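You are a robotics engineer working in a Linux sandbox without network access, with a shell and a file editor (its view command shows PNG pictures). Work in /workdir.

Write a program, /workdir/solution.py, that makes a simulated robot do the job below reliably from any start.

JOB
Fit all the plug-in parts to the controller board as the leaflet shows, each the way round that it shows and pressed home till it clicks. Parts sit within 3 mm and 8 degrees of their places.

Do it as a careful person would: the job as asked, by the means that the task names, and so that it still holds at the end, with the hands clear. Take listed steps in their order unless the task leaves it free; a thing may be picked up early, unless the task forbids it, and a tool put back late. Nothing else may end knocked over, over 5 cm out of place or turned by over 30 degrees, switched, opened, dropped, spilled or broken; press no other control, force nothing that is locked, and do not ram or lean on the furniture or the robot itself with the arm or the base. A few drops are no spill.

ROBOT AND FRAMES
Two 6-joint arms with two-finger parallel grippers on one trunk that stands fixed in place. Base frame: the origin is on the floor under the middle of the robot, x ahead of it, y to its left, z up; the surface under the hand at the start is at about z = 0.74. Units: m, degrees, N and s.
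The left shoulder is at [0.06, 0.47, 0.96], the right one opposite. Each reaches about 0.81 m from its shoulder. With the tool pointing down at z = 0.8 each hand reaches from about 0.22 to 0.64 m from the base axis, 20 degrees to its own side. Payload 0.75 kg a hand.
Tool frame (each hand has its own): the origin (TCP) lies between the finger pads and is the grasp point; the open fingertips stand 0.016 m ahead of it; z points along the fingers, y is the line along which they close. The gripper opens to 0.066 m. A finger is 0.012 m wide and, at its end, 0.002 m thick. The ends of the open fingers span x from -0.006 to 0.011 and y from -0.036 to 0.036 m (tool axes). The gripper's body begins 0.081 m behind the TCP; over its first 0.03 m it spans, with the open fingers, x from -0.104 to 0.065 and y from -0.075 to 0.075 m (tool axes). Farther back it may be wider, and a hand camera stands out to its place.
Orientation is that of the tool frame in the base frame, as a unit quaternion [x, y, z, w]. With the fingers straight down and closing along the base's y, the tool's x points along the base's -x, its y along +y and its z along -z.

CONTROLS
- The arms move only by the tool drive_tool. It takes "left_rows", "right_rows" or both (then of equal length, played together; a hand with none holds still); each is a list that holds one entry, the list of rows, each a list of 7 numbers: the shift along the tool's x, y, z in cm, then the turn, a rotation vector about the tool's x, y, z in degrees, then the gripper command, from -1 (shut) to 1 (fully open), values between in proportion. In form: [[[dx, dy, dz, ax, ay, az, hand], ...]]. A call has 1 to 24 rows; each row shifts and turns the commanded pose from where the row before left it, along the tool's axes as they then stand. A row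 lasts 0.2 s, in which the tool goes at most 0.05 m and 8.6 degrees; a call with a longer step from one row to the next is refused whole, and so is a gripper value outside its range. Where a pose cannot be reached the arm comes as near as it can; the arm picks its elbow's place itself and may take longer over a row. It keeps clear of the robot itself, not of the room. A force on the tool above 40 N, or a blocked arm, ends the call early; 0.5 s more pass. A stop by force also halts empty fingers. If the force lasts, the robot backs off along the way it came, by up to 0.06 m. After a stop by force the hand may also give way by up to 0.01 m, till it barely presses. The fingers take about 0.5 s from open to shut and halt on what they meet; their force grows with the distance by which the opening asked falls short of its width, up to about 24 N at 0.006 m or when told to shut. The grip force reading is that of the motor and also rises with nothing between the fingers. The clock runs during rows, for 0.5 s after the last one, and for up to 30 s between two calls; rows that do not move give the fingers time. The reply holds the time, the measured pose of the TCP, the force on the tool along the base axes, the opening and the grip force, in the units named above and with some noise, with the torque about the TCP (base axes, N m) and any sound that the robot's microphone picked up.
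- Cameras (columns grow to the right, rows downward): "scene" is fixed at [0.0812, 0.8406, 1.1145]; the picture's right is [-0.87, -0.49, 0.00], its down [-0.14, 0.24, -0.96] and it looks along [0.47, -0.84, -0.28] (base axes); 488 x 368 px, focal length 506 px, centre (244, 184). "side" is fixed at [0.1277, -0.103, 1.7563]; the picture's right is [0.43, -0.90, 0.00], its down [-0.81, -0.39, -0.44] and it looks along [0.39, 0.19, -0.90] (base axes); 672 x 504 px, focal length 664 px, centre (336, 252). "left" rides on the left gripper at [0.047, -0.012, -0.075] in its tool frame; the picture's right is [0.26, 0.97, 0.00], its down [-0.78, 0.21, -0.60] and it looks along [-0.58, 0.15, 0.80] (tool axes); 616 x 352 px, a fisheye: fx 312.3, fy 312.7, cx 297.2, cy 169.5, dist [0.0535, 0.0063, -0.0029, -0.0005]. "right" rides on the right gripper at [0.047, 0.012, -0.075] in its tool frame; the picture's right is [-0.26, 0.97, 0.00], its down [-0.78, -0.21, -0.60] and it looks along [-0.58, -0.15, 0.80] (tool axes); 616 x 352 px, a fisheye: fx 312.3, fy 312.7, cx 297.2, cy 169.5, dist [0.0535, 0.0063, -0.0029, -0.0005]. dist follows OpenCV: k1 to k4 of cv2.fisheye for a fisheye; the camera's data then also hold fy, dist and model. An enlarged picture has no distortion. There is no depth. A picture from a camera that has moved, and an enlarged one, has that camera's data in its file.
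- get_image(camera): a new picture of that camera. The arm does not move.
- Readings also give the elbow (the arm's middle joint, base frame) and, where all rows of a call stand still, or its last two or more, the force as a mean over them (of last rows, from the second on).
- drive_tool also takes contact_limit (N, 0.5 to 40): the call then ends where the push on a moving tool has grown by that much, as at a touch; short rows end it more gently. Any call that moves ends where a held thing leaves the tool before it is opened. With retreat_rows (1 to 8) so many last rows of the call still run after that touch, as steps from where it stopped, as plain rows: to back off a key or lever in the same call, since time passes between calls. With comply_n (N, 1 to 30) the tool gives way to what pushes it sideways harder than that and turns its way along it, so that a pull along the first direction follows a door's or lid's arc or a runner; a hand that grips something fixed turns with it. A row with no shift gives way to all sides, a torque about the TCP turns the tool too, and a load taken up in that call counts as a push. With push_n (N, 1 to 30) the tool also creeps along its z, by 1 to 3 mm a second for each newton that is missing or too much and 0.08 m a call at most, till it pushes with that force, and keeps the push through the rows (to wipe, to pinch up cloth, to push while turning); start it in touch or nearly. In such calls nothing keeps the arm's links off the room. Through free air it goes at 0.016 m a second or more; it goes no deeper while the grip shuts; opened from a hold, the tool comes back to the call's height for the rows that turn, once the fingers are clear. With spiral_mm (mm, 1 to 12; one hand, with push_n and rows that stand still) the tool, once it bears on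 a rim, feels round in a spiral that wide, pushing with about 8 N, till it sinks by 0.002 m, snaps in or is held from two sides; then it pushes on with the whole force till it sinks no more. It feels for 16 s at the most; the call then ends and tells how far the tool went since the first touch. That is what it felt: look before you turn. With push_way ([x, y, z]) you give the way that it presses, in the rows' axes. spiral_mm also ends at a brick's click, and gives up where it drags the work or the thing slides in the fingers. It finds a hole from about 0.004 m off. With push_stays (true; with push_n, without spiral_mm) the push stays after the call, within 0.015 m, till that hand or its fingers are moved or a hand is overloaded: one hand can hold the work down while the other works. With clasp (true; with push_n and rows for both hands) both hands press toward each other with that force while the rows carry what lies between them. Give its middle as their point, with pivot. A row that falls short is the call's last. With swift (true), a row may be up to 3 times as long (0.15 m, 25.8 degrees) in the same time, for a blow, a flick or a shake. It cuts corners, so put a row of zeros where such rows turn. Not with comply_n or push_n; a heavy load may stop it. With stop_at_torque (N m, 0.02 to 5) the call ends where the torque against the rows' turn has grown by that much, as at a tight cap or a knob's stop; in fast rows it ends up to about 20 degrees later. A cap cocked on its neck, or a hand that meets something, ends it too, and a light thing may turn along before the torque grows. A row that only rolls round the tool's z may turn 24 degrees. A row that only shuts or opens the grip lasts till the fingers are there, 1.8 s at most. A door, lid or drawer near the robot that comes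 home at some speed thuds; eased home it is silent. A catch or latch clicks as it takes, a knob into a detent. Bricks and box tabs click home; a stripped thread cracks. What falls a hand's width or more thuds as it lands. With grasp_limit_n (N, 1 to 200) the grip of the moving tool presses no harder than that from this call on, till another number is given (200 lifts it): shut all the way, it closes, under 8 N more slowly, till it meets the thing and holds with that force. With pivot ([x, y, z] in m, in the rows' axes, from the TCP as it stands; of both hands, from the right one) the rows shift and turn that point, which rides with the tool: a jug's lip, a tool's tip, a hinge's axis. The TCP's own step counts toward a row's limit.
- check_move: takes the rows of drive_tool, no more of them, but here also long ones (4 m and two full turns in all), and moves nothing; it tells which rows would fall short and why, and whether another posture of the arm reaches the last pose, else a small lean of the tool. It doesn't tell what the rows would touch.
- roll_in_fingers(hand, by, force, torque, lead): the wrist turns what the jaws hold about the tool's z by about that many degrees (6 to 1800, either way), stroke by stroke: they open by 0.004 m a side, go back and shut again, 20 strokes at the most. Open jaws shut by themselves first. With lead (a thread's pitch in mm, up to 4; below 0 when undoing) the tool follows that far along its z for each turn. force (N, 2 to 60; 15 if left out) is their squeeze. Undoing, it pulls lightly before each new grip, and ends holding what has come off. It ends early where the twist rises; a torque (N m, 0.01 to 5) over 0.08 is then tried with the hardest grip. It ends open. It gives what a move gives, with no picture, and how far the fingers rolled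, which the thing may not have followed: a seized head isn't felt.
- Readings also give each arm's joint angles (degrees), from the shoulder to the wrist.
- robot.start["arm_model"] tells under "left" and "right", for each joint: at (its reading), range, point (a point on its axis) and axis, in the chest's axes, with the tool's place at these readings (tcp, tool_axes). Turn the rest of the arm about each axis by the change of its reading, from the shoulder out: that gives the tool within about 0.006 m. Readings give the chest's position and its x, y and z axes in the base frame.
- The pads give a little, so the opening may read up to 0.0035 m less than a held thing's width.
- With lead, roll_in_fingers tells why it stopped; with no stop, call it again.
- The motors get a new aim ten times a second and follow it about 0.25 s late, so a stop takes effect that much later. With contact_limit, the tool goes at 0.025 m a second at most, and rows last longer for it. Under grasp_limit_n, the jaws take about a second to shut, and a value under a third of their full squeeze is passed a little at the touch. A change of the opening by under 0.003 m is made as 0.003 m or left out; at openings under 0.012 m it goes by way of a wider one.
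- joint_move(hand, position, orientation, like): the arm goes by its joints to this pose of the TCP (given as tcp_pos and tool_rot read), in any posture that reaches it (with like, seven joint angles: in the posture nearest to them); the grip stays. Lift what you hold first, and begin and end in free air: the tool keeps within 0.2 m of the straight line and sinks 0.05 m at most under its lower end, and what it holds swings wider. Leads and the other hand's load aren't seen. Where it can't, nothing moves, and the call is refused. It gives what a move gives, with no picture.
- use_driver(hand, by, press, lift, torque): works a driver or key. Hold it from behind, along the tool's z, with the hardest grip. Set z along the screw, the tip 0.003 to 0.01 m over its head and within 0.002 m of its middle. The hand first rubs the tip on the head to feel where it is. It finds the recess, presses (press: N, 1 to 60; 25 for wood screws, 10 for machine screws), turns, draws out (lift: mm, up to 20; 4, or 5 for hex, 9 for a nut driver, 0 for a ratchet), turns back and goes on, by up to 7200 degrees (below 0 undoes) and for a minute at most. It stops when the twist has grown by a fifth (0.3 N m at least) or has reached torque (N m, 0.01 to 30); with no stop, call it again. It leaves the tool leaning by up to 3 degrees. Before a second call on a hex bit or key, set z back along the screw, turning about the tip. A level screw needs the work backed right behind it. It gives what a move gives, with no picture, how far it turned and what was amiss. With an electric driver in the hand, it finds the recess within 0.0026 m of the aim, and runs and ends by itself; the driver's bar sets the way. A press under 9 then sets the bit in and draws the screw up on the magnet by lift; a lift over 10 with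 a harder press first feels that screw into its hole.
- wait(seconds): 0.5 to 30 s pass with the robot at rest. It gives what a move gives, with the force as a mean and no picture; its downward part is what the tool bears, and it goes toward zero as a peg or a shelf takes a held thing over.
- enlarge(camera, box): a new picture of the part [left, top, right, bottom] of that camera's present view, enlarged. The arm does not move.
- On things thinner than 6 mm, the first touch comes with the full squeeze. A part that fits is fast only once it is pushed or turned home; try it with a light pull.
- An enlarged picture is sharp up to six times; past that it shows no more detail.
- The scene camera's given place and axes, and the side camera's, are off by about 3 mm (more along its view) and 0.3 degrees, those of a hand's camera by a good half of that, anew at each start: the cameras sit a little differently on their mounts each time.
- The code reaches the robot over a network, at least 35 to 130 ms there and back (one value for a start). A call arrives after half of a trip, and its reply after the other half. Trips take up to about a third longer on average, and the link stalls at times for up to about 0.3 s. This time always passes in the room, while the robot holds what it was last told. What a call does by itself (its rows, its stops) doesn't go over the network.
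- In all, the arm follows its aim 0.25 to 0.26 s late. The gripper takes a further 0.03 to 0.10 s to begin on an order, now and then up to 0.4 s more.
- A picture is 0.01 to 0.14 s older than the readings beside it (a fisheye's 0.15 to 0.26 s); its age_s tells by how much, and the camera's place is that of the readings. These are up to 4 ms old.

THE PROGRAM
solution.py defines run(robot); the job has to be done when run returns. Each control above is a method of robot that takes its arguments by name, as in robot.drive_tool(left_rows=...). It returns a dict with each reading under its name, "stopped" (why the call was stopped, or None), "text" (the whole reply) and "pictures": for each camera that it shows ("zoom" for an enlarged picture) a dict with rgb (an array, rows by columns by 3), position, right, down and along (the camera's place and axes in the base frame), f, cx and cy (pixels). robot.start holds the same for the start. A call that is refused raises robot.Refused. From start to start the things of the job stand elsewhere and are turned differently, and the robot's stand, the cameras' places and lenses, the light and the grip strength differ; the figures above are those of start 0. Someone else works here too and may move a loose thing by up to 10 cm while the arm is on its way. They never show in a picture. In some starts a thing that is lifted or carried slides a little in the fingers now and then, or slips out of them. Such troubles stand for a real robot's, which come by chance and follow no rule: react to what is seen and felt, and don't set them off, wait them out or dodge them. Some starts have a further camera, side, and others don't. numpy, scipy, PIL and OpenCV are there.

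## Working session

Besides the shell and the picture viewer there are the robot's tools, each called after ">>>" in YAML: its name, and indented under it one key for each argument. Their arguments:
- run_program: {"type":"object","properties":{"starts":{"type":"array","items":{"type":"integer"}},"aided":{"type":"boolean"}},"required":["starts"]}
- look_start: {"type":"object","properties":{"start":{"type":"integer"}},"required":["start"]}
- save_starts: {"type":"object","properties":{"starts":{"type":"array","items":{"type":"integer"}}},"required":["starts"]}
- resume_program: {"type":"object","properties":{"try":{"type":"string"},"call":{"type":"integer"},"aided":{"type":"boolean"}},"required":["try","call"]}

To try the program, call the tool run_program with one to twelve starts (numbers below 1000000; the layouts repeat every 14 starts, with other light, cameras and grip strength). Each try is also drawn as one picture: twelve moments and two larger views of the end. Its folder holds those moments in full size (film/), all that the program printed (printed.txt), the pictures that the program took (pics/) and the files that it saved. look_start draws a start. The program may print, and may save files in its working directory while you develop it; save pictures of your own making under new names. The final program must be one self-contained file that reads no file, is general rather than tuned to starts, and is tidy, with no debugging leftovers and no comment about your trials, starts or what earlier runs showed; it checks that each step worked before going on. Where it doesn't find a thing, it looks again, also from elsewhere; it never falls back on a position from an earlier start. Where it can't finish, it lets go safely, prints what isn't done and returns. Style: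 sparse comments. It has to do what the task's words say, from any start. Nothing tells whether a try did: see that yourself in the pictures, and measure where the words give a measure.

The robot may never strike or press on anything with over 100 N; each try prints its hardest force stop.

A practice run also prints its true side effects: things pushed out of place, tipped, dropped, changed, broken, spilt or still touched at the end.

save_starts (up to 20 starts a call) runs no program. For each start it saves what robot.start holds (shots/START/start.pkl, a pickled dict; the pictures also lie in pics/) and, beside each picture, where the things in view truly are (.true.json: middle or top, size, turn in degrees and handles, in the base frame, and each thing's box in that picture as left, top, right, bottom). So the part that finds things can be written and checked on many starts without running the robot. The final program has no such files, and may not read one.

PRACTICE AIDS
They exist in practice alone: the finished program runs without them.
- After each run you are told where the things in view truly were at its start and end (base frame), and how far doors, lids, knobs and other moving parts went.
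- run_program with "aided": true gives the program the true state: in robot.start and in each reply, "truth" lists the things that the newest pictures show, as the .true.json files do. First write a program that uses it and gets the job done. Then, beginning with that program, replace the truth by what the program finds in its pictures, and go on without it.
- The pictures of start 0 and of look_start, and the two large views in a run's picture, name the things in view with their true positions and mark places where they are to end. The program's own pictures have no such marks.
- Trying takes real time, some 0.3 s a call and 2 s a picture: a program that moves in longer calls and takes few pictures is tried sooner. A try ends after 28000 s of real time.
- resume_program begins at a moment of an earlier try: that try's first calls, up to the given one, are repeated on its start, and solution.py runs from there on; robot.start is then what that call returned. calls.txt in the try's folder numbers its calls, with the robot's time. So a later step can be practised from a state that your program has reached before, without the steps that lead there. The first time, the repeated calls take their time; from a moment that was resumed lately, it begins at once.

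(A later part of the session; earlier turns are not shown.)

```bash
cd /workdir && python3 lint.py; ./mk.sh exp/devlog.py; wc -l src/*.py solution.py; ls; cat mk.sh
```

```text
unused: ['LOG', 'os'] [] []
   329 src/arm.py
   166 src/base.py
    75 src/hand.py
   541 src/job.py
   104 src/models.py
   315 src/plan.py
   192 src/search.py
   180 src/table.py
   302 src/vision.py
   346 src/work.py
  2624 solution.py
  5174 total
__pycache__
dev.py
exp
lint.py
mk.sh
mks.sh
mont.py
pics
runs
shots
solution.py
src
start0
sub.py
tmp
#!/bin/bash
cd /workdir; cat src/base.py src/vision.py src/models.py src/search.py src/hand.py src/arm.py src/plan.py src/table.py src/work.py src/job.py "$@" > /workdir/solution.py && python3 -m py_compile /workdir/solution.py
```

```bash
cd /workdir && cat src/job.py
```

```text
# ---------------------------------------------------------------- the job

class Job(Workplace):
    PATIENCE = 14
    LEEWAY = 0.045  # how far from where it stood the board may be left

    def __init__(self, robot):
        super().__init__(robot)
        self.place = self.route = None
        self.holder = self.held = self.span = None
        self.strikes, self.luck = 0, np.random.default_rng(0)

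    @property
    def shape(self):
        return SHAPES[self.place.kind]

    @property
    def part(self):
        return self.holder.pose @ self.held

    def tool_for(self, pose, rise=0.0):
        return shifted(pose @ inv(self.held), rise * Z)

    def hold(self, arm, pose):
        self.holder, self.held = arm, inv(arm.pose) @ pose
        arm.load = apply(self.held, self.shape.hull)

    def let_go(self, arm, opening):
        arm.work_jaws(opening)
        arm.load = arm.load[:0]
        if arm is self.holder:
            self.holder = None

    def close_on(self, arm, pose, width):
        arm.work_jaws(0)
        arm.play([arm.aim])
        note('grip', width * 1e3, arm.width * 1e3)
        held = inv(arm.pose) @ pose
        if not -0.0045 - 0.005 * endwise(held) < arm.width - width < 0.003 or arm.width < 0.001:
            arm.work_jaws(opened(width))
            raise arm.failure('the fingers did not close on it')
        self.hold(arm, arm.pose @ squared_up(self.place.kind, held, arm.width))
        self.span, self.strikes = width, 0

    def see_held(self, views, others=()):
        """Measure how the part lies in the fingers; False if the pictures don't tell."""
        seen = locate_held(views, self.place.kind, self.holder, self.held, self.hands() + list(others))
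        pose = self.place.nearest(seen.pose, self.part)
        trace('held', views, [(self.shape, pose)], seen.edges, seen.score, int(seen.evidence), rel(self.part, pose), 'w', self.holder.width * 1e3, prior=self.part, part=self.place.kind, hands=[(a.pose, a.width, a.side) for a in self.arms], board=self.cal.board, holder=self.arms.index(self.holder), filled=[k for k, p in enumerate(self.places) if p.filled])
        if seen.score > 0.4:
            self.hold(self.holder, pose)
        return seen.score > 0.4

    def glance(self):
        return self.see_held([self.holder.look(apply(self.part, self.shape.middle), 0.034)])

    def whims(self):
        """After failures, other grasps get their chance."""
        groups = self.route.grasps.group
        return self.luck.random(groups.max() + 1)[groups] * min(self.place.failures, 4) * 0.6

    def choose_pick(self, seen, shadow):
        """The arm, the part's turn, the grasp and the jaws' width for the cheapest way from where the part lies to its place."""
        route, g, turns, whims, options = self.route, self.route.grasps, self.place.turns, self.whims(), []
        for daring, thorough, enough in ((0, False, 3), (1, False, 3.5), (0, True, 5), (1, True, np.inf), (2, True, np.inf)):
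            heights = self.with_board(self.chart.heights(daring, shadow))
            if 'fuse' in seen.kind and seen.pose[2, 2] > 0.9 and seen.middle[2] < MAT_TOP + 0.02:
                heights.add_shape(SHAPES['stand'], shifted(seen.pose, -0.002 * Z))
            for arm in self.arms:
                costs = route.costs(arm, seen.pose @ turns, g.tools, opened(g.width), heights)
                cost, i = route.first_grasp(arm, costs.min(0) + whims, thorough)
                options.append((cost + 1.5 * daring, arm, turns[costs[:, i].argmin()], g.tools[i], g.width[i]))
            best = min(options, key=lambda o: o[0])
            note('pick', *['%s %.1f' % (o[1].name, o[0]) for o in options[-2:]])
            if best[0] < enough + 0.5 * self.place.failures:
                return best[1:]
        self.bumps.clear()
        raise Setback('no way to take it')

    def pick(self, seen):
        shadow = self.chart.shadow(seen)
        arm, turn, grasp, width = self.choose_pick(seen, shadow)
        seen.pose = seen.pose @ turn
        tool = seen.pose @ grasp
        up = unit(Z - tool[2, 1] * tool[:3, 1])
        note('grasp', arm.name, width * 1e3, 'tilt', np.arccos(-tool[2, 2]) / RAD, 'in part', np.arccos(-grasp[2, 2]) / RAD, 'up', f1(seen.pose[2, :3]), 'q', f1(arm.chain.ik(tool) / RAD))
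        self.hints = [seen.middle]
        arm.set_jaws(opened(width, 0.022))
        self.go_alone(arm, shifted(tool, 0.04 * Z - 0.01 * tool[:3, 2]))
        arm.line(shifted(tool, 0.024 * up), 0.01, 2)
        view = arm.look(seen.middle, 0.04)
        again = Sighting([view], seen.kind, seen.pose, across(seen.middle - view.eye, 0.002, 0.15), self.hands() + seen.others).refined()
        trace('hover', view, [(self.shape, again.pose)], again.edges, again.score, rel(seen.pose, again.pose))
        if again.score < 0.55 * seen.score and self.place.failures % 3 < 2:
            raise Setback('it is no longer there')
        pose = self.place.nearest(again.pose, seen.pose) if again.score > 0.55 * seen.score else seen.pose
        tool = pose @ grasp
        arm.set_jaws(opened(width))
        arm.line(shifted(tool, 0.014 * up), 0.005, 2)
        arm.line(shifted(tool, 0.0007 * up), 0.004, 2)
        miss = arm.settle(tool, 0.001)
        note('settled', miss * 1e3, rel(tool, arm.pose))
        if miss > 0.003:
            if apply(arm.pose, TIP)[2] > apply(tool, TIP)[2] + 0.0025:
                self.bumps += [apply(arm.pose, pts[pts[:, 2] > TIP[2] - 0.003]) for pts in np.split(finger_points(arm.width), 2)]
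            raise arm.failure('the fingers did not get to it')
        self.close_on(arm, pose, width)
        arm.line(shifted(arm.pose, 0.045 * Z), 0.008, 2)
        if arm.pose[2, 3] < tool[2, 3] + 0.015 or not self.glance():
            arm.line(tool, 0.008, 2)
            self.let_go(arm, opened(width))
            raise arm.failure('it did not come up as it should')
        self.chart.merit[shadow], self.hints, self.bumps = 0, [], []
        self.take_stock()

    def hand_over(self, pose, grasp, width):
        giver, taker = self.holder, self.other(self.holder)
        self.go_alone(giver, pose)
        giver.settle(pose, 0.003, 1)
        expected = self.part
        taker.set_jaws(opened(width))
        self.travel(taker, taker.chain.ik(expected @ grasp @ frame(None, -0.06 * Z)))
        taker.line(expected @ grasp @ frame(None, -0.028 * Z), 0.01, 2)
        views = [arm.look(apply(expected, self.shape.middle), 0.04) for arm in (giver, taker)]
        if not self.see_held(views):
            raise Setback('it cannot be made out in the fingers')
        part, (off, turned) = self.part, gap(expected, self.part)
        if off > 0.006 or turned > 12 * RAD:
            taker.line(taker.pose @ frame(None, -0.04 * Z))
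            return
        middle = apply(part, self.shape.middle)
        again = Sighting(views[1:], self.place.kind, part, across(middle - views[1].eye, 0.001, 0.15), self.hands(), (1, 1, 0), 400)
        note('offer', again.score, rel(part, again.pose))
        part = again.pose if again.score > 0.5 else part
        taker.line(part @ grasp @ frame(None, -0.01 * Z), 0.005, 1)
        taker.line(part @ grasp, 0.004, 2)
        miss = taker.settle(part @ grasp, 0.001)
        note('settled', miss * 1e3, rel(part @ grasp, taker.pose))
        if miss > 0.003:
            raise taker.failure('the other hand did not get to it')
        giver_opening = opened(self.span, 0.006)
        self.close_on(taker, part, width)
        self.let_go(giver, giver_opening)
        giver.line(giver.pose @ frame(None, -0.06 * Z), 0.008)
        self.park(giver)
        taker.play([taker.aim])
        self.glance()

    def bring(self):
        """Take the held part on toward its place: into it, into the other hand, or to a stop on the table."""
        route, place = self.route, self.place
        for passes in range(5):
            state = self.holder, self.held, self.span
            direct, turn = route.seat_for(*state)
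            direct -= place.regrips
            note('direct', self.holder.name, direct)
            if direct > 3.5:
                (stop, pose), (over, plan) = route.stop_for(*state), route.handover(*state, self.whims())
                note('stop', stop, 'across', over)
                if over < min(direct, stop) and passes < 3:
                    self.hand_over(*plan)
                    continue
                if stop < direct or direct == np.inf:
                    place.regrips += 1
                    return self.put_down(pose if stop < np.inf else None)
            if self.insert(self.seat(place) @ turn):
                return
        raise Setback('it does not lie well in the fingers')

    def post_watcher(self):
        """Bring the free hand's camera to where it sees the held part across the holder's line of sight."""
        point = apply(self.part, self.shape.middle)
        own, others = unit(point - apply(self.holder.pose, self.holder.eye)), self.fixtures()
        others = [(hand_shape(self.span, self.holder.side), self.holder.pose)] + others[:1] + \
            [(shape, T) for shape, T in others[1:] if np.linalg.norm(T[:3, 3] - point) < 0.07]
        pts = apply(self.part, self.shape.middle + np.stack(combinations(*np.outer(self.shape.size, [-0.5, 0, 0.5])), 1))

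        def ray_cost(rays):
            bins, index = np.unique(np.round(rays * 6), axis=0, return_inverse=True)
            hidden = np.array([1 - in_sight(point - 0.18 * unit(ray), pts, others).mean() for ray in bins])
            return 6 * hidden[index.ravel()] + 5 * (rays @ own) ** 2 + ((np.arcsin(-rays[:, 2]) / RAD - 40) / 25) ** 2

        self.take_viewpoint(self.other(self.holder), point, 0.15, ray_cost)

    def gauge(self):
        """Measure the held part against the board, with both cameras."""
        point = apply(self.part, self.shape.middle * [1, 1, 0]) - 0.004 * Z
        views = [arm.look(point, 0.047) for arm in (self.holder, self.other(self.holder))]
        self.tie(views, self.hands() + self.fixtures()[1:] + [(self.shape, self.part)])
        if not self.see_held(views, self.fixtures()):
            raise Setback('it cannot be made out in the fingers')

    def lie(self, pose):
        """How a part lies to its seat: its foot's distance from the seat's upright, its height, tilt and turn (degrees)."""
        T = inv(self.seat(self.place))
        T = self.place.nearest(T @ pose, np.eye(4))
        turn = rotvec(T) / RAD
        return np.hypot(*T[:2, 3]), T[2, 3], np.hypot(*turn[:2]), abs(turn[2])

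    def has_entered(self, pose):
        """Whether the part stands in its socket with all of its foot, or with one end deep."""
        (off, height, tilt, turn), depth = self.lie(pose), self.place.depth
        highest = height + np.sin(tilt * RAD) * 0.4 * self.shape.size[:2].max()
        lowest = apply(inv(self.seat(self.place)) @ pose, self.shape.hull)[:, 2].min()
        deep = highest < max(depth - 0.0008, 0.003) or max(height, lowest + 0.004) < depth
        return deep and off < 0.0014 + 7e-5 * tilt and tilt < 6 + 1500 * depth and turn < 5

    def land(self, seat, aside):
        """Set the part on the socket's rim and drag it outward under a light push; gives the push, if it sank or stands true."""
        arm, depth, bias, short = self.holder, self.place.depth, np.zeros(6), 0.0005
        outward = arm.bearing(seat[:3, 3])[0]
        for _ in range(4):
            above = shifted(self.tool_for(seat, depth + 0.0017), aside - short * outward)
            arm.come_down(above, (above @ self.held)[:3, 3], bias)
            press = Press(arm, self.part[:3, 3], seat[:3, 3], outward * (outward @ bias[:3] - short))
            for k in range(5):
                press.step(7, aside, 0.5 * (k > 0))
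                ahead = np.linalg.norm((press.off(aside) + np.outer(np.arange(30) / 1e4, outward)) @ seat[:3, :2] / self.place.play, axis=1)
                if arm.clicked or press.miss[2] < depth - 0.0022 or press.miss[2] < depth + 0.0016 and ahead[0] < 1:
                    return press
                if k == 0:
                    short = np.clip(short + 0.4 * (press.off(aside) @ outward + 0.0003), -0.001, 0.002)
                if press.stopped or ahead.min() > 1.25:
                    break
            arm.ease()
        return None

    def drive_in(self, seat, aside, firm):
        """Bring the part's foot into the socket and push it as far home as the grasp bears."""
        press = self.land(seat, aside)
        if press is None:
            return
        for force in (11, 15, 19, 23, 27, 30)[:2 if self.route.grasps.shakiness(inv(self.held)) >= 1 else None]:
            caught = force > firm and press.miss[2] > max(self.place.depth - 0.0021, 0.0028)
            if self.holder.clicked or press.stopped or press.miss[2] < -0.0006 - 0.001 * (force < 23) or caught:
                break
            press.step(force, aside * (force < 15))
        self.holder.ease()

    def insert(self, seat):
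        """Put the held part into its socket and let go. False if it turns out to lie otherwise in the fingers than planned."""
        arm, place = self.holder, self.place
        self.go_alone(arm, self.tool_for(seat, place.depth + 0.04))
        note('insert', arm.name, 'tilt', np.arccos(-arm.pose[2, 2]) / RAD, 'q', f1(arm.chain.ik(seat @ inv(self.held)) / RAD))
        arm.line(self.tool_for(seat, place.depth + 0.013), 0.01, 2)
        self.post_watcher()
        arm.listen()
        for attempt in range(4):
            before = self.held
            self.gauge()
            off, turned = gap(before, self.held)
            if turned > 40 * RAD or not self.route.fits(arm, seat, self.held, self.span):
                arm.line(shifted(arm.pose, 0.03 * Z))
                return False
            if off < 0.004 and turned < 8 * RAD:
                tries = min(attempt + place.failures, 2)
                self.drive_in(seat, self.luck.normal(0, 0.0002 * tries, 3) * (X + Y), 15 + 2 * tries)
                if not arm.clicked:
                    self.gauge()
                note('after', arm.clicked, rel(seat, self.part))
                if arm.clicked or self.has_entered(self.part):
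                    return self.release()
                low = arm.pose[2, 3]
                arm.line(shifted(arm.pose, 0.009 * Z), 0.004)
                if arm.pose[2, 3] < low + 0.0025:
                    arm.ease()
                    return self.release()
            arm.line(self.tool_for(seat, place.depth + 0.01), 0.005)
        raise arm.failure('it does not go in')

    def release(self):
        arm, place = self.holder, self.place
        self.let_go(arm, opened(self.span, 0.005))
        place.filled, place.pokes = True, 0
        arm.line(shifted(arm.pose, 0.035 * Z), 0.008, 2)
        place.done = place.clicked = arm.clicked
        self.take_stock()
        self.park(self.other(arm))
        return True

    def sits(self, place, view):
        """Whether the picture shows the part at its seat."""
        seat = shifted(self.seat(place), 0.0004 * Z)
        seen = Sighting([view], place.kind, seat, across(seat[:3, 3] - view.eye, 0.001, 0.3), self.hands() + self.fixtures(place), (2, 1, 0), 300)
        trace('sits', view, [(SHAPES[place.kind], seen.pose)], seen.edges, seen.score, rel(seat, seen.pose))
        return seen.edges > 0.35 and gap(seat, seen.pose)[0] < 0.0015

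    def examine(self):
        """A sighting of the part that was left at the place, from three sides, if it is there."""
        place, seat = self.place, self.seat(self.place)
        point, others = apply(seat, self.shape.middle), self.fixtures(place)
        views = self.look_aslant(point, 30 * place.pokes) + [self.look_at(point, 0.14, 0.05, 10)]
        self.tie(views, self.fixtures()[1:])
        seen = best_of([Sighting(views, place.kind, shifted(seat, h * Z), loose(0.002, 6), others) for h in (0, 0.003, 0.006)], 2)
        trace('examine', views, [(self.shape, seen.pose)], seen.edges, seen.score, rel(seat, seen.pose))
        return seen if seen.score > 0.55 else self.identify(views, place.kind, point + 0.003 * Z, others)

    def poke(self, seen):
        """Press the part home with the shut fingertips."""
        place, seat = self.place, self.seat(self.place)
        top, home = apply(place.nearest(seen.pose, seat), place.top), apply(seat, place.top)
        arm, tool = pressing_pose(self.arms, home, seat[:3, np.argmin(self.shape.size[:2])], self.heights)
        note('poke', arm.name, 'tilt', np.arccos(-tool[2, 2]) / RAD, 'q', f1(arm.chain.ik(tool) / RAD))
        start, bias = shifted(tool, top - home + 0.003 * Z), np.zeros(6)
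        arm.set_jaws(0)
        self.go_alone(arm, shifted(start, 0.03 * Z))
        arm.line(shifted(start, 0.006 * Z), 0.008, 0)
        arm.come_down(start, top + 0.003 * Z, bias, 2)
        arm.listen()
        press = Press(arm, apply(arm.pose @ inv(tool), home), home, bias[:3] * (X + Y))
        press.step(7, (top - home) * (X + Y), 0)
        for force in (11, 15, 19, 23, 27, 30, 33, 36, 50)[:7 + place.pokes]:
            if arm.clicked or press.stopped or np.linalg.norm(press.off()) > 0.006:
                break
            press.step(force)
        arm.ease()
        arm.line(shifted(arm.pose, 0.035 * Z), 0.01)
        place.done = place.clicked = arm.clicked
        place.pokes += 1

    def finish(self):
        """See to a part that was left at its place: press it home, or take it up again."""
        place, seen = self.place, self.examine()
        if seen:
            off, height, tilt, turn = self.lie(seen.pose)
            near = max(off, abs(height)) / 0.001, max(tilt, turn) / 3
            if place.clicked and max(near) < 1.5 or place.pokes > 2 and max(near) < 1.2:
                place.done = True
                return
            if self.has_entered(seen.pose) and place.pokes < 3:
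                self.poke(seen)
                return
        place.filled = place.clicked = False
        place.failures += 1
        place.trouble = 'it did not stay straight in its socket'
        self.take_stock()
        self.route = Route(self.arms, place, self.cal.board, self.heights)
        if seen:
            self.pick(seen)
        else:
            self.search_board(place.kind)

    def free_spot(self):
        """A pose for the held part on a free spot of the mat, whichever way up."""
        arm, hull = self.holder, apply(self.held, self.shape.hull)
        x, y, aside, tilt, roll = combinations(np.arange(-0.09, 0.06, 0.03), np.arange(0.05, 0.33, 0.03) * arm.side,
                                               np.arange(-90, 91, 45) * RAD, np.arange(0, 50, 15) * RAD, np.arange(0, 360, 45) * RAD)
        axes, spots = pointing(aside - 0.5 * arm.side, tilt, roll), apply(self.chart.mat, np.stack([x, y, 0 * x], 1))
        lowest = (axes[:, 2] @ np.concatenate([hull, finger_points(0.04) + 0.002 * Z]).T).min(1)
        tools = frame(axes, spots - np.outer(lowest, Z))
        cost = pose_costs(arm, tools, opened(self.span), self.heights) - 2 * (axes @ self.held[:3, 2])[:, 2]
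        return tools[np.argmin(cost + 100 * (self.heights.at(spots, 30) - MAT_TOP))] @ self.held

    def put_down(self, pose=None):
        arm, pose = self.holder, self.free_spot() if pose is None else pose
        self.go_alone(arm, self.tool_for(pose, 0.035))
        before = self.held
        if self.glance() and gap(before, self.held)[1] > 10 * RAD:
            pose = self.free_spot()
            self.go_alone(arm, self.tool_for(pose, 0.035))
        arm.line(self.tool_for(pose, 0.006), 0.008, 2)
        arm.line(self.tool_for(pose, -0.0015), 0.002, 2)
        note('down', rel(pose, self.part))
        arm.ease()
        if self.part[2, 3] > pose[2, 3] + 0.006:
            self.bumps.append(apply(self.part, self.shape.hull))
            self.take_stock()
            raise Setback('it could not be put down')
        self.hints = [apply(self.part, self.shape.middle)]
        self.let_go(arm, opened(self.span))
        arm.line(shifted(arm.pose, 0.04 * Z), 0.008)

    def set_aside(self):
        self.put_down()
        self.scan(self.hints.pop())
        self.take_stock()

    def recover(self):
        """After a setback: take the push off, get clear, and look for the part if it has left the fingers."""
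        fell = None
        self.strikes += 1
        self.board_lost |= any(np.all(np.abs(apply(inv(self.cal.board), arm.pose[:3, 3])) < [0.14, 0.1, 0.08]) for arm in self.arms)
        for arm in sorted(self.arms, key=lambda arm: arm is self.holder):
            arm.ease()
            if arm is self.holder and (arm.width < 0.4 * self.span or self.has_entered(self.part)):
                fell = np.r_[self.part[:2, 3], MAT_TOP]
                self.place.filled = self.lie(self.part)[0] < 0.01
                self.let_go(arm, opened(self.span))
            if np.abs(arm.q - arm.home).max() > 8 * RAD:
                way = -arm.pose[:3, 2] if self.holder is self.other(arm) else Z
                arm.play(arm.straight(arm.pose, shifted(arm.pose, 0.05 * way), 0.008))
        self.park(self.came_last)
        if self.board_lost:
            self.check_board()
        if fell is not None and not self.place.filled:
            note('FELL', f1(fell * 1e3))
            self.scan(fell)
            self.take_stock()
            if np.linalg.norm(fell - self.cal.board[:3, 3]) < 0.22:
                self.search_board(self.place.kind)

    def advance(self):
        if self.place.filled:
            return self.finish()
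        self.route = Route(self.arms, self.place, self.cal.board, self.heights)
        if self.holder is None:
            seen = self.find(self.place.kind)
            if self.has_entered(seen.pose):
                self.place.filled = True
                return None
            self.pick(seen)
        if self.strikes > 1:
            return self.put_down()
        return self.bring()

    def fill(self, place):
        self.place, self.hints, shaken = place, [], False
        place.failures = place.regrips = 0
        for arm in self.arms:
            arm.chain.shunned.clear()
        while not place.done and place.failures + place.regrips < self.PATIENCE:
            try:
                if shaken:
                    self.recover()
                shaken = False
                self.advance()
            except Setback as trouble:
                note('SETBACK', trouble)
                place.trouble, shaken = str(trouble), True
                place.failures += self.PATIENCE if isinstance(trouble, Missing) else 1
        if not place.done:
            self.leave_off()

    def leave_off(self):
        """Get clear of the work with empty hands."""
        for _ in range(5):
            with suppress(Setback):
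                self.recover()
                if self.holder:
                    self.set_aside()
                return
        if self.holder:
            self.let_go(self.holder, opened(self.span))

    def clear_away(self, pts, shift):
        """Set the part that lies at these points aside, out of the board's way. False if no part lies there."""
        near = [(signs, place, spot) for place in self.places for signs, spot in self.chart.spots(place.kind)
                if least_distance(spot[None], pts) < 0.028 and not self.doubts(place.kind, spot)]
        if not near:
            return False
        _, self.place, spot = max(near, key=lambda n: n[0])
        self.route = Route(self.arms, self.place, self.cal.board, self.heights)
        seen = self.inspect(self.place.kind, spot, 0, True)
        if seen:
            self.pick(seen)
            self.bumps.append(apply(shifted(self.cal.board, shift), (BOARD.hull + 0.02 * np.sign(BOARD.hull)) * (X + Y) + 0.01 * Z))
            self.take_stock()
            self.set_aside()
        else:
            self.mistaken.append((self.place.kind, spot))
        return True

    def shift_board(self, steps, cost):
        """Draw the board, as there is room, toward the cheapest of these places, given from where it stood at first."""
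        for attempt in range(9):
            shifts = self.origin + steps - self.cal.board[:3, 3]
            now, (pts, blocked) = cost[np.linalg.norm(shifts, axis=1).argmin()], self.in_the_way(shifts)
            lever = np.min([arm.leverage(self.cal.board[:3, 3], shifts) for arm in self.arms], 0)
            doable = cost + ramp(lever - 0.26)
            best, free = doable.argmin(), (doable + blocked.any((1, 2))).argmin()
            note('shift', f1(shifts[best] * 1e3), cost[best] * 1e3, 'free', f1(shifts[free] * 1e3), cost[free] * 1e3, 'now', now * 1e3, self.farthest(0 * shifts[:1])[0] * 1e3, 'away', f1((self.cal.board[:3, 3] - self.origin) * 1e3))
            try:
                if attempt < 6 and min(cost[free], now) > cost[best] + 0.008 and self.clear_away(pts[best][blocked[best]], shifts[best]):
                    continue
                if cost[free] > now - 0.005 or np.linalg.norm(shifts[free]) < 0.008:
                    return
                self.pull_board(shifts[free])
            except Setback as trouble:
                note('SETBACK', trouble)
                self.leave_off()
            finally:
                self.bumps.clear()
                self.take_stock()

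    def draw_board_near(self):
        """Far sockets are hard to reach, so bring the board nearer, but no socket past the mat's edge."""
        steps = np.stack(combinations(np.arange(-22, 3) * 0.004, np.arange(-10, 11) * 0.004, 0.0), 1)
        nearest = apply(inv(self.chart.mat), [self.seat(place)[:3, 3] for place in self.places])[:, 0].min()
        steps = steps[nearest + steps @ self.chart.mat[:3, 0] > 0.005 - self.chart.half[0]]
        far = np.linalg.norm(steps, axis=1)
        self.shift_board(steps, np.maximum(self.farthest(steps), 0.688) + 0.15 * far + 0.008 * (far > self.LEEWAY - 0.004))

    def put_board_back(self):
        away = self.cal.board[:3, 3] - self.origin
        if np.linalg.norm(away) > self.LEEWAY:
            steps = np.stack(combinations(*[np.arange(-16, 17) * 0.005] * 2, 0.0), 1)
            far = np.linalg.norm(steps, axis=1)
            self.shift_board(steps, 2 * np.maximum(far, self.LEEWAY - 0.008) + 0.1 * np.linalg.norm(steps - away, axis=1))

    def review(self):
        """If a part was heard to come out, look the board over; what isn't seen at its seat no longer counts as done."""
        unseen = [place for place in self.places if place.done and any('pop' in arm.sounds for arm in self.arms)]
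        for turn in (-40, 40):
            for x in (-0.065, 0, 0.065):
                point = apply(self.cal.board, [x, 0.005, 0.03])
                if any(abs(place.seat[0, 3] - x) < 0.035 for place in unseen):
                    view = self.look_at(point, 0.18, 0.08, 20, turn)
                    if self.register(view, self.fixtures()[1:]):
                        unseen = [place for place in unseen if abs(place.seat[0, 3] - x) > 0.05 or not self.sits(place, view)]
        for place in unseen:
            note('UNSEEN', self.places.index(place), place.kind)
            place.done = False

    def fill_all(self):
        for place in self.places:
            if not place.done and (place.under is None or place.under.done):
                note('=====', place.kind, 'cpu', time.process_time(), 'MB', MB())
                self.fill(place)

    def work(self):
        self.get_bearings()
        self.draw_board_near()
        self.fill_all()
        self.review()
        self.fill_all()
        self.put_board_back()
        for arm in self.arms:
            self.park(arm)


def run(robot):
    job = Job(robot)
    try:
        job.work()
    except Setback as trouble:
        print('Stopped:', trouble)
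    for place in job.places:
        if not place.done:
            print('Not done: %s (%s)' % (place.kind, place.trouble))
```

```bash
cd /workdir && cat src/arm.py
```

```text
# ---------------------------------------------------------------- the arms

def camera_pose(pic):
    u, _, v = np.linalg.svd(np.stack([pic['right'], pic['down'], pic['along']], 1))
    return frame(u @ v, pic['position'])


def lever(r):
    """Maps a twist about a point to the twist about the point r away from it."""
    A = np.eye(6)
    A[:3, 3:] = np.cross(np.eye(3), r).T
    return A


class Setback(Exception):
    """A step did not work out."""


def pointing(azimuth, tilt, roll=0.0):
    """Tool axes that point down, tilted toward the azimuth, with the camera on the low side."""
    return rz(azimuth) @ ry(np.pi - tilt) @ rz(roll)


class Arm:
    """One arm. Joint vectors are true angles; what the motors read lies off by the offset."""
    STIFFNESS = np.array([85, 270, 230, 110, 300, 20.0])

    def __init__(self, robot, name):
        self.robot, self.name = robot, name
        self.chain, self.motors = (Chain(robot.start['arm_model'][name], np.array(robot.start['chest position'])) for _ in range(2))
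        self.side, self.offset, self.skew = np.sign(self.chain.shoulder[1]), self.chain.offset, np.eye(4)
        self.grip, self.sounds, self.load, self.adrift = 1.0, [None], np.zeros((0, 3)), False
        self.lag = np.array([[0, 0, .28, 0], [0, .12, .25, .05], [0, .17, .18, .04], [0, .5, .15, 0], [0, .1, .2, 0], [0, 0, .25, 0]]) * RAD
        self.lag_doubt = np.array([np.diag([.1, s, .15, s / 2]) ** 2 for s in (0, .05, .08, .6, .6, .6)]) * RAD ** 2
        self.read(robot.start)
        self.aim = self.reading.copy()
        self.lens = robot.start['pictures'][name]
        self.balance = white_balance(self.lens['rgb'])
        self.mount = inv(self.told) @ camera_pose(self.lens)
        self.eye = self.mount[:3, 3]
        self.home = self.chain.ik(frame(pointing(-0.5 * self.side, 0.0), [0.3, 0.36 * self.side, 0.97]))

    def read(self, reply):
        self.reply = reply
        self.sounds += [sound for sound in ('snap', 'pop') if sound in str(reply.get('heard'))]
        self.reading = np.array(self.value('joint angles'))[Chain.USED] * RAD
        self.told = blend(frame(Rotation.from_quat(self.value('tool_rot')).as_matrix()), self.motors.fk(self.reading), 0.6)
        self.told[:3, 3] = self.value('tcp_pos')
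        fine = self.motors.ik(self.told)
        if np.abs(fine - self.reading).max() < RAD:
            self.reading = fine

    def value(self, key):
        return self.reply[self.name + '_' + key]

    @property
    def q(self):
        return self.reading + self.offset

    @property
    def pose(self):
        return self.chain.fk(self.q)

    @property
    def width(self):
        return self.value('gripper_width')

    @property
    def widest(self):
        return max(self.width, 0.033 * (self.grip + 1))

    @property
    def clicked(self):
        return self.sounds[-1] == 'snap'

    def failure(self, why):
        """A setback, after which this posture is shunned."""
        self.chain.shunned.append(self.q)
        return Setback(why)

    def listen(self):
        self.sounds.append(None)

    def lag_terms(self, q, way, torque=0.0):
        load = self.chain.load(q)
        return np.stack([np.ones(6), load, -way, -way * np.abs(load - torque)], 1)

    def aim_for(self, q, way, torque=0.0):
        """Where the motors must aim for the joints to come to rest at q, having moved that way against that torque."""
        return q - self.offset - dot(self.lag, self.lag_terms(q, way, torque)) + torque / self.STIFFNESS

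    def call(self, control, **arguments):
        try:
            return getattr(self.robot, control)(**arguments)
        except self.robot.Refused as refusal:
            raise Setback('%s was refused: %s' % (control, refusal)) from refusal

    def learn_lag(self, way):
        terms = self.lag_terms(self.q, way)
        for j in np.flatnonzero(np.abs(way) > 0.99):
            P, f = self.lag_doubt[j], terms[j]
            gain = P @ f / (f @ P @ f + (0.15 * RAD) ** 2)
            self.lag[j] += gain * np.clip(self.reading[j] - self.aim[j] - self.lag[j] @ f, -RAD, RAD)
            self.lag_doubt[j] = P - np.outer(gain, f @ P) + np.diag([(0.03 * RAD) ** 2, 0, 0, 0])

    def play(self, aims):
        """Send the motors through these aims, a row each. False if the robot stopped on the way."""
        aims = np.clip(aims, *self.motors.limits.T)
        rows, at = [], self.motors.fk(self.aim)
        for to in self.motors.fk(aims):
            d, a = gap(at, to)
            n = int(max(d / 0.048, a / (8.4 * RAD))) + 1
            for U in [blend(at, to, (i + 1) / n) for i in range(n)]:
                step = inv(at) @ U
                rows.append([*(step[:3, 3] * 100).tolist(), *(rotvec(step) / RAD).tolist(), self.grip])
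                at = U
        self.aim = aims[-1]
        for k in range(0, len(rows), 24):
            self.read(self.call('drive_tool', **{self.name + '_rows': [rows[k:k + 24]]}))
            self.adrift |= "robot's body" in self.reply['text']
            if self.reply['stopped']:
                self.aim, self.adrift = self.reading.copy(), True
                return False
        return True

    def jump(self, q):
        """A move by the joints, which also ties the commanded pose to a known one."""
        aim = self.aim_for(q, np.zeros(6))
        T = self.motors.fk(aim)
        self.read(self.call('joint_move', hand=self.name, position=T[:3, 3].tolist(), like=np.insert(aim / RAD, 2, 0).tolist(),
                            orientation=Rotation.from_matrix(T[:3, :3]).as_quat().tolist()))
        self.adrift = bool(self.reply['stopped'])
        self.aim = self.reading.copy() if self.adrift else aim

    def follow(self, path, rest=1):
        """Go through the postures, a row each, with the aims set ahead by the joints' friction."""
        way, last, run, aims = np.zeros(6), self.q, np.zeros(6), []
        for q in path:
            step = q - last
            moves = np.abs(step) > 0.04 * RAD
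            run = np.where(moves, np.where(np.sign(step) == way, run + step, step), run)
            way, last = np.where(moves, np.sign(step), way), np.where(moves, q, last)
            aims.append(self.aim_for(q, way))
        if not self.play(aims + aims[-1:] * rest):
            raise Setback('the %s arm was stopped' % self.name)
        if rest and np.abs(self.q - path[-1]).max() < 1.2 * RAD and self.aim[1] < self.motors.limits[1, 1]:
            self.learn_lag(way * (np.abs(run) > 1.2 * RAD))

    def sweep(self, a, b):
        """Postures between a and b, spaced to suit a row."""
        poses = self.chain.fk(np.linspace(a, b, 7))
        longest = 6 * np.max([gap(A, B) for A, B in pairwise(poses)], 0)
        n = int(max(longest[0] / 0.04, longest[1] / (7.5 * RAD), np.abs(b - a).max() / (12 * RAD))) + 1
        return list(np.linspace(a, b, n + 1)[1:])

    def straight(self, A, B, step):
        d, a = gap(A, B)
        n = int(max(d / step, a / (6 * RAD))) + 1
        return [self.chain.ik(blend(A, B, (i + 1) / n)) for i in range(n)]

    def line(self, T, step=0.01, rest=1):
        path = self.straight(self.pose, T, step)
        if np.abs(np.diff([self.q] + path, axis=0)).max() > 30 * RAD:
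            raise Setback('no straight way for the %s arm' % self.name)
        self.follow(path, rest)

    def settle(self, T, within, tries=8):
        """Correct the fingertips' place until it is that near; gives what is left of the miss."""
        bias = np.zeros(3)
        for k in range(tries + 1):
            miss = apply(self.pose, TIP) - apply(T, TIP)
            if np.linalg.norm(miss) < within * max(1, k / 3) or k == tries:
                return np.linalg.norm(miss)
            bias = np.clip(bias - 0.5 * miss * (k > 0), [-0.006, -0.006, -0.004], 0.006)
            self.follow([self.chain.ik(shifted(T, bias))])

    def bearing(self, point):
        """The ways outward, sideways and up at a point, as rows."""
        outward = unit((point - self.chain.shoulder) * (X + Y))
        return np.array([outward, np.cross(Z, outward), Z])

    def come_down(self, T, point, bias, slack=1):
        """Come down to T the same way again and again, each time set off against the miss, till the point stands true."""
        ways = self.bearing(point)
        steps = np.array([(0, 2, 3), (0, 2, 6), (0, 0, 6), (0, 0, 4), (0, 0, 2), (0, 0, 0)]) / 1000 @ ways
        for k in range(8):
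            self.follow(self.chain.ik(shifted(twist(bias, point) @ T, steps)))
            miss = np.r_[apply(self.pose @ inv(T), point) - point, rotvec(self.pose @ inv(T))]
            note('  down', f1(ways @ miss[:3] * 1e3), 'rot', f1(ways @ miss[3:] / RAD), 'bias', f1(ways @ bias[:3] * 1e3), f1(ways @ bias[3:] / RAD))
            if np.all(np.abs(np.r_[ways @ miss[:3] * 1000, miss[3:] / RAD]) < np.array([0.9, 0.35, 1.5, 1.2, 1.2, 0.7]) * (slack + k / 8)):
                break
            most = np.repeat([0.004, RAD], 3)
            bias[:] = np.clip(bias - miss * np.repeat([max(0.85 ** (2 * k + 1), 0.5), 0.5], 3), -most, most)
        if np.hypot(*miss[:2]) > 0.0025:
            raise self.failure('the %s hand does not get there' % self.name)

    def bear_down(self, T, force, point, heading):
        """Aim so that the tool, held up at T on its way along the heading, pushes straight down on the point."""
        q = self.chain.ik(T)
        J = self.chain.jacobian(q)
        torque = J.T @ np.concatenate([-force * Z, np.cross(point - T[:3, 3], -force * Z)])
        way = np.linalg.lstsq(J, np.r_[heading, 0, 0, 0], rcond=None)[0]
        aim = self.aim_for(q, np.clip(4 * way / np.abs(way).max(), -1, 1), torque)
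        return self.play([(self.aim + aim) / 2, aim, aim])

    def leverage(self, point, shifts):
        """The lever about the waist of a pull along each shift; the waist is the weakest joint."""
        return np.abs(cross(point - self.chain.shoulder, units(shifts))[..., 2])

    def haul(self, shift):
        """Drag what the fingers hold that far along the table, each joint leading by as much as it takes; gives the way made."""
        start, way, made = self.pose, unit(shift), np.zeros(3)
        lead = 22 * way @ self.chain.jacobian(self.q)[:3] / self.STIFFNESS
        for k in range(40):
            q = self.chain.ik(shifted(start, (made @ way + 0.005) * way))
            lead = np.clip(lead, -6.2 * RAD, 6.2 * RAD)
            going = self.play(np.linspace(self.aim, self.aim_for(q, np.zeros(6)) + lead, 4)[1:])
            made = (apply(self.pose, TIP) - apply(start, TIP)) * (X + Y)
            note('  haul', f1(made * 1e3), 'lead', f1(lead / RAD), 'F', f1(self.value('ft_force')), 'off', rel(self.chain.fk(q), self.pose), 'w', self.width * 1e3)
            if not going or not 0.001 * k - 0.012 < made @ way < shift @ way - 0.002 or np.linalg.norm(self.value('ft_force')) > 36:
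                break
            lead += 0.6 * (q - self.q)
        self.ease()
        return made

    def ease(self):
        """Take the push off."""
        self.play(np.linspace(self.aim, self.aim_for(self.q, np.zeros(6)), 5)[1:])

    def set_jaws(self, opening):
        self.grip = float(np.clip(opening / 0.033 - 1, -1, 1))

    def work_jaws(self, opening):
        self.set_jaws(opening)
        self.play([self.aim] * 3)

    def look(self, point, radius):
        """An enlarged picture from the hand's camera of what lies round the point."""
        self.read(self.call('wait', seconds=0.5))  # a picture is older than the readings that come with it
        c = apply(inv(self.pose @ self.skew @ self.mount), point)
        aside, lens = np.hypot(c[0], c[1]) + 1e-9, self.lens
        angle = np.arctan2(aside, c[2])
        size = np.array(lens['rgb'].shape[1::-1])
        half = int(np.clip(lens['f'] * np.arctan(radius / np.linalg.norm(c)), 52, 150))
        centre = np.array([lens['cx'], lens['cy']]) + lens['f'] * angle * (1 + lens['dist'][0] * angle ** 2) * c[:2] / aside
        centre = np.clip(centre, half, size - half).astype(int)
        pic = self.call('enlarge', camera=self.name, box=[*(centre - half).tolist(), *(centre + half).tolist()])['pictures']['zoom']
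        mount = frame((inv(self.motors.fk(self.reading)) @ camera_pose(pic))[:3, :3], self.eye)
        view = View(pic['rgb'] * self.balance, pic['f'], pic['cx'] - 0.5, pic['cy'] - 0.5, self.pose @ self.skew @ mount)
        view.arm, view.reading, view.mount = self, self.reading, mount
        return view


class Press:
    """Bears down on a point that rides with the tool, and steers it onto the upright through a goal."""

    def __init__(self, arm, point, goal, bias=0.0):
        self.arm, self.point, self.goal = arm, apply(inv(arm.pose), point), goal
        self.home, self.bias, self.last = shifted(arm.pose, goal - point), bias + np.zeros(3), np.ones(3)
        self.stopped = False

    @property
    def miss(self):
        return apply(self.arm.pose, self.point) - self.goal

    def off(self, aside=0.0):
        return (self.miss - aside) * (X + Y)

    def step(self, force, aside=0.0, gain=0.4):
        miss, off = self.miss, self.off(aside)
        stuck = np.linalg.norm(miss - self.last) < 0.00015
        self.bias = np.clip(self.bias - gain * off * (1 + stuck * 0.0008 / (np.linalg.norm(off) + 0.0002)), -0.003, 0.003)
        self.last = miss
        T = shifted(self.home, aside + self.bias + max(miss[2] - 0.002, 0) * Z)
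        self.stopped = not self.arm.bear_down(T, force, self.goal, -off - 0.002 * Z)
        note('  step', force, 'to', f1(self.radial(aside + 0 * miss)[:2]), 'bias', f1(self.radial(self.bias)[:2]), 'miss', f1(self.radial(self.miss)), 'F', f1(self.radial(self.arm.value('ft_force')) / 1e3), 'rot', f1(rotvec(self.arm.pose @ inv(self.home)) / RAD), 'sh %.1f' % (self.arm.aim[1] / RAD))


class Calibration:
    """Works out the joints' offsets, the cameras' seats and the robot's stand from sightings of the board."""
    ARM = np.concatenate([np.array([1.2, .6, .6, 3, 1.5, 2.5]) * RAD, [.0018] * 3, [.2 * RAD] * 3, [.001] * 3])
    STAND = np.array([.015, .015, .003, .4 * RAD, .4 * RAD, 4 * RAD])
    NOISE = np.diag([2e-4] * 3 + [.06 * RAD] * 3) ** 2

    def __init__(self, arms, board):
        self.arms, self.board = arms, board
        self.x, self.sightings = np.zeros(36), []
        self.stiff = np.diag(np.concatenate([self.STAND, self.ARM, self.ARM]) ** -2.0)
        self.doubt = np.linalg.inv(self.stiff)

    def terms(self, arm, reading):
        """The tool's pose, and how the unknowns shift the seen board against the true one."""
        k = 6 + 15 * self.arms.index(arm)
        tool, middle = arm.chain.fk(reading + arm.offset), apply(self.board, BOARD.middle)
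        J = np.zeros((6, len(self.x)))
        J[:, :6], J[:3, k + 12:k + 15] = np.eye(6), np.eye(3)
        J[:, k:k + 6] = lever(middle - tool[:3, 3]) @ arm.chain.jacobian(reading + arm.offset)
        J[:, k + 6:k + 12] = lever(middle - apply(tool, arm.eye)) @ np.kron(np.eye(2), tool[:3, :3])
        A = lever(middle - tool[:3, 3])
        return tool, J, A @ self.NOISE @ A.T

    def move_board(self, T):
        self.sightings = [(arm, reading, seen @ inv(self.board) @ T, cov) for arm, reading, seen, cov in self.sightings]
        self.board = T

    def spread(self, view):
        _, J, noise = self.terms(view.arm, view.reading)
        return np.linalg.cholesky(J @ self.doubt @ J.T + 4 * noise)

    def add(self, view, T, covariance):
        self.sightings.append((view.arm, view.reading, view.mount @ inv(view.pose) @ T, covariance))
        for _ in range(3 if len(self.sightings) < 12 else 1):
            H, g = self.stiff.copy(), -self.stiff @ self.x
            for arm, reading, seen, cov in self.sightings[:16] + self.sightings[16:][-40:]:
                tool, J, noise = self.terms(arm, reading)
                U = tool @ arm.skew @ seen
                miss = np.concatenate([apply(U, BOARD.middle) - apply(self.board, BOARD.middle), rotvec(U @ inv(self.board))])
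                W = np.linalg.inv(cov + noise)
                if seen is not self.sightings[-1][2]:
                    W = W / max(1, np.sqrt(miss @ W @ miss) / 4)
                H += J.T @ W @ J
                g -= J.T @ W @ miss
            self.doubt = np.linalg.inv(H)
            self.x += self.doubt @ g
            for arm, x in zip(self.arms, self.x[6:].reshape(2, -1)):
                arm.offset[:], arm.skew = x[:6], twist(x[6:12], arm.eye)
                arm.chain.stand = shifted(twist(self.x[:6], apply(self.board, BOARD.middle)), x[12:])
```

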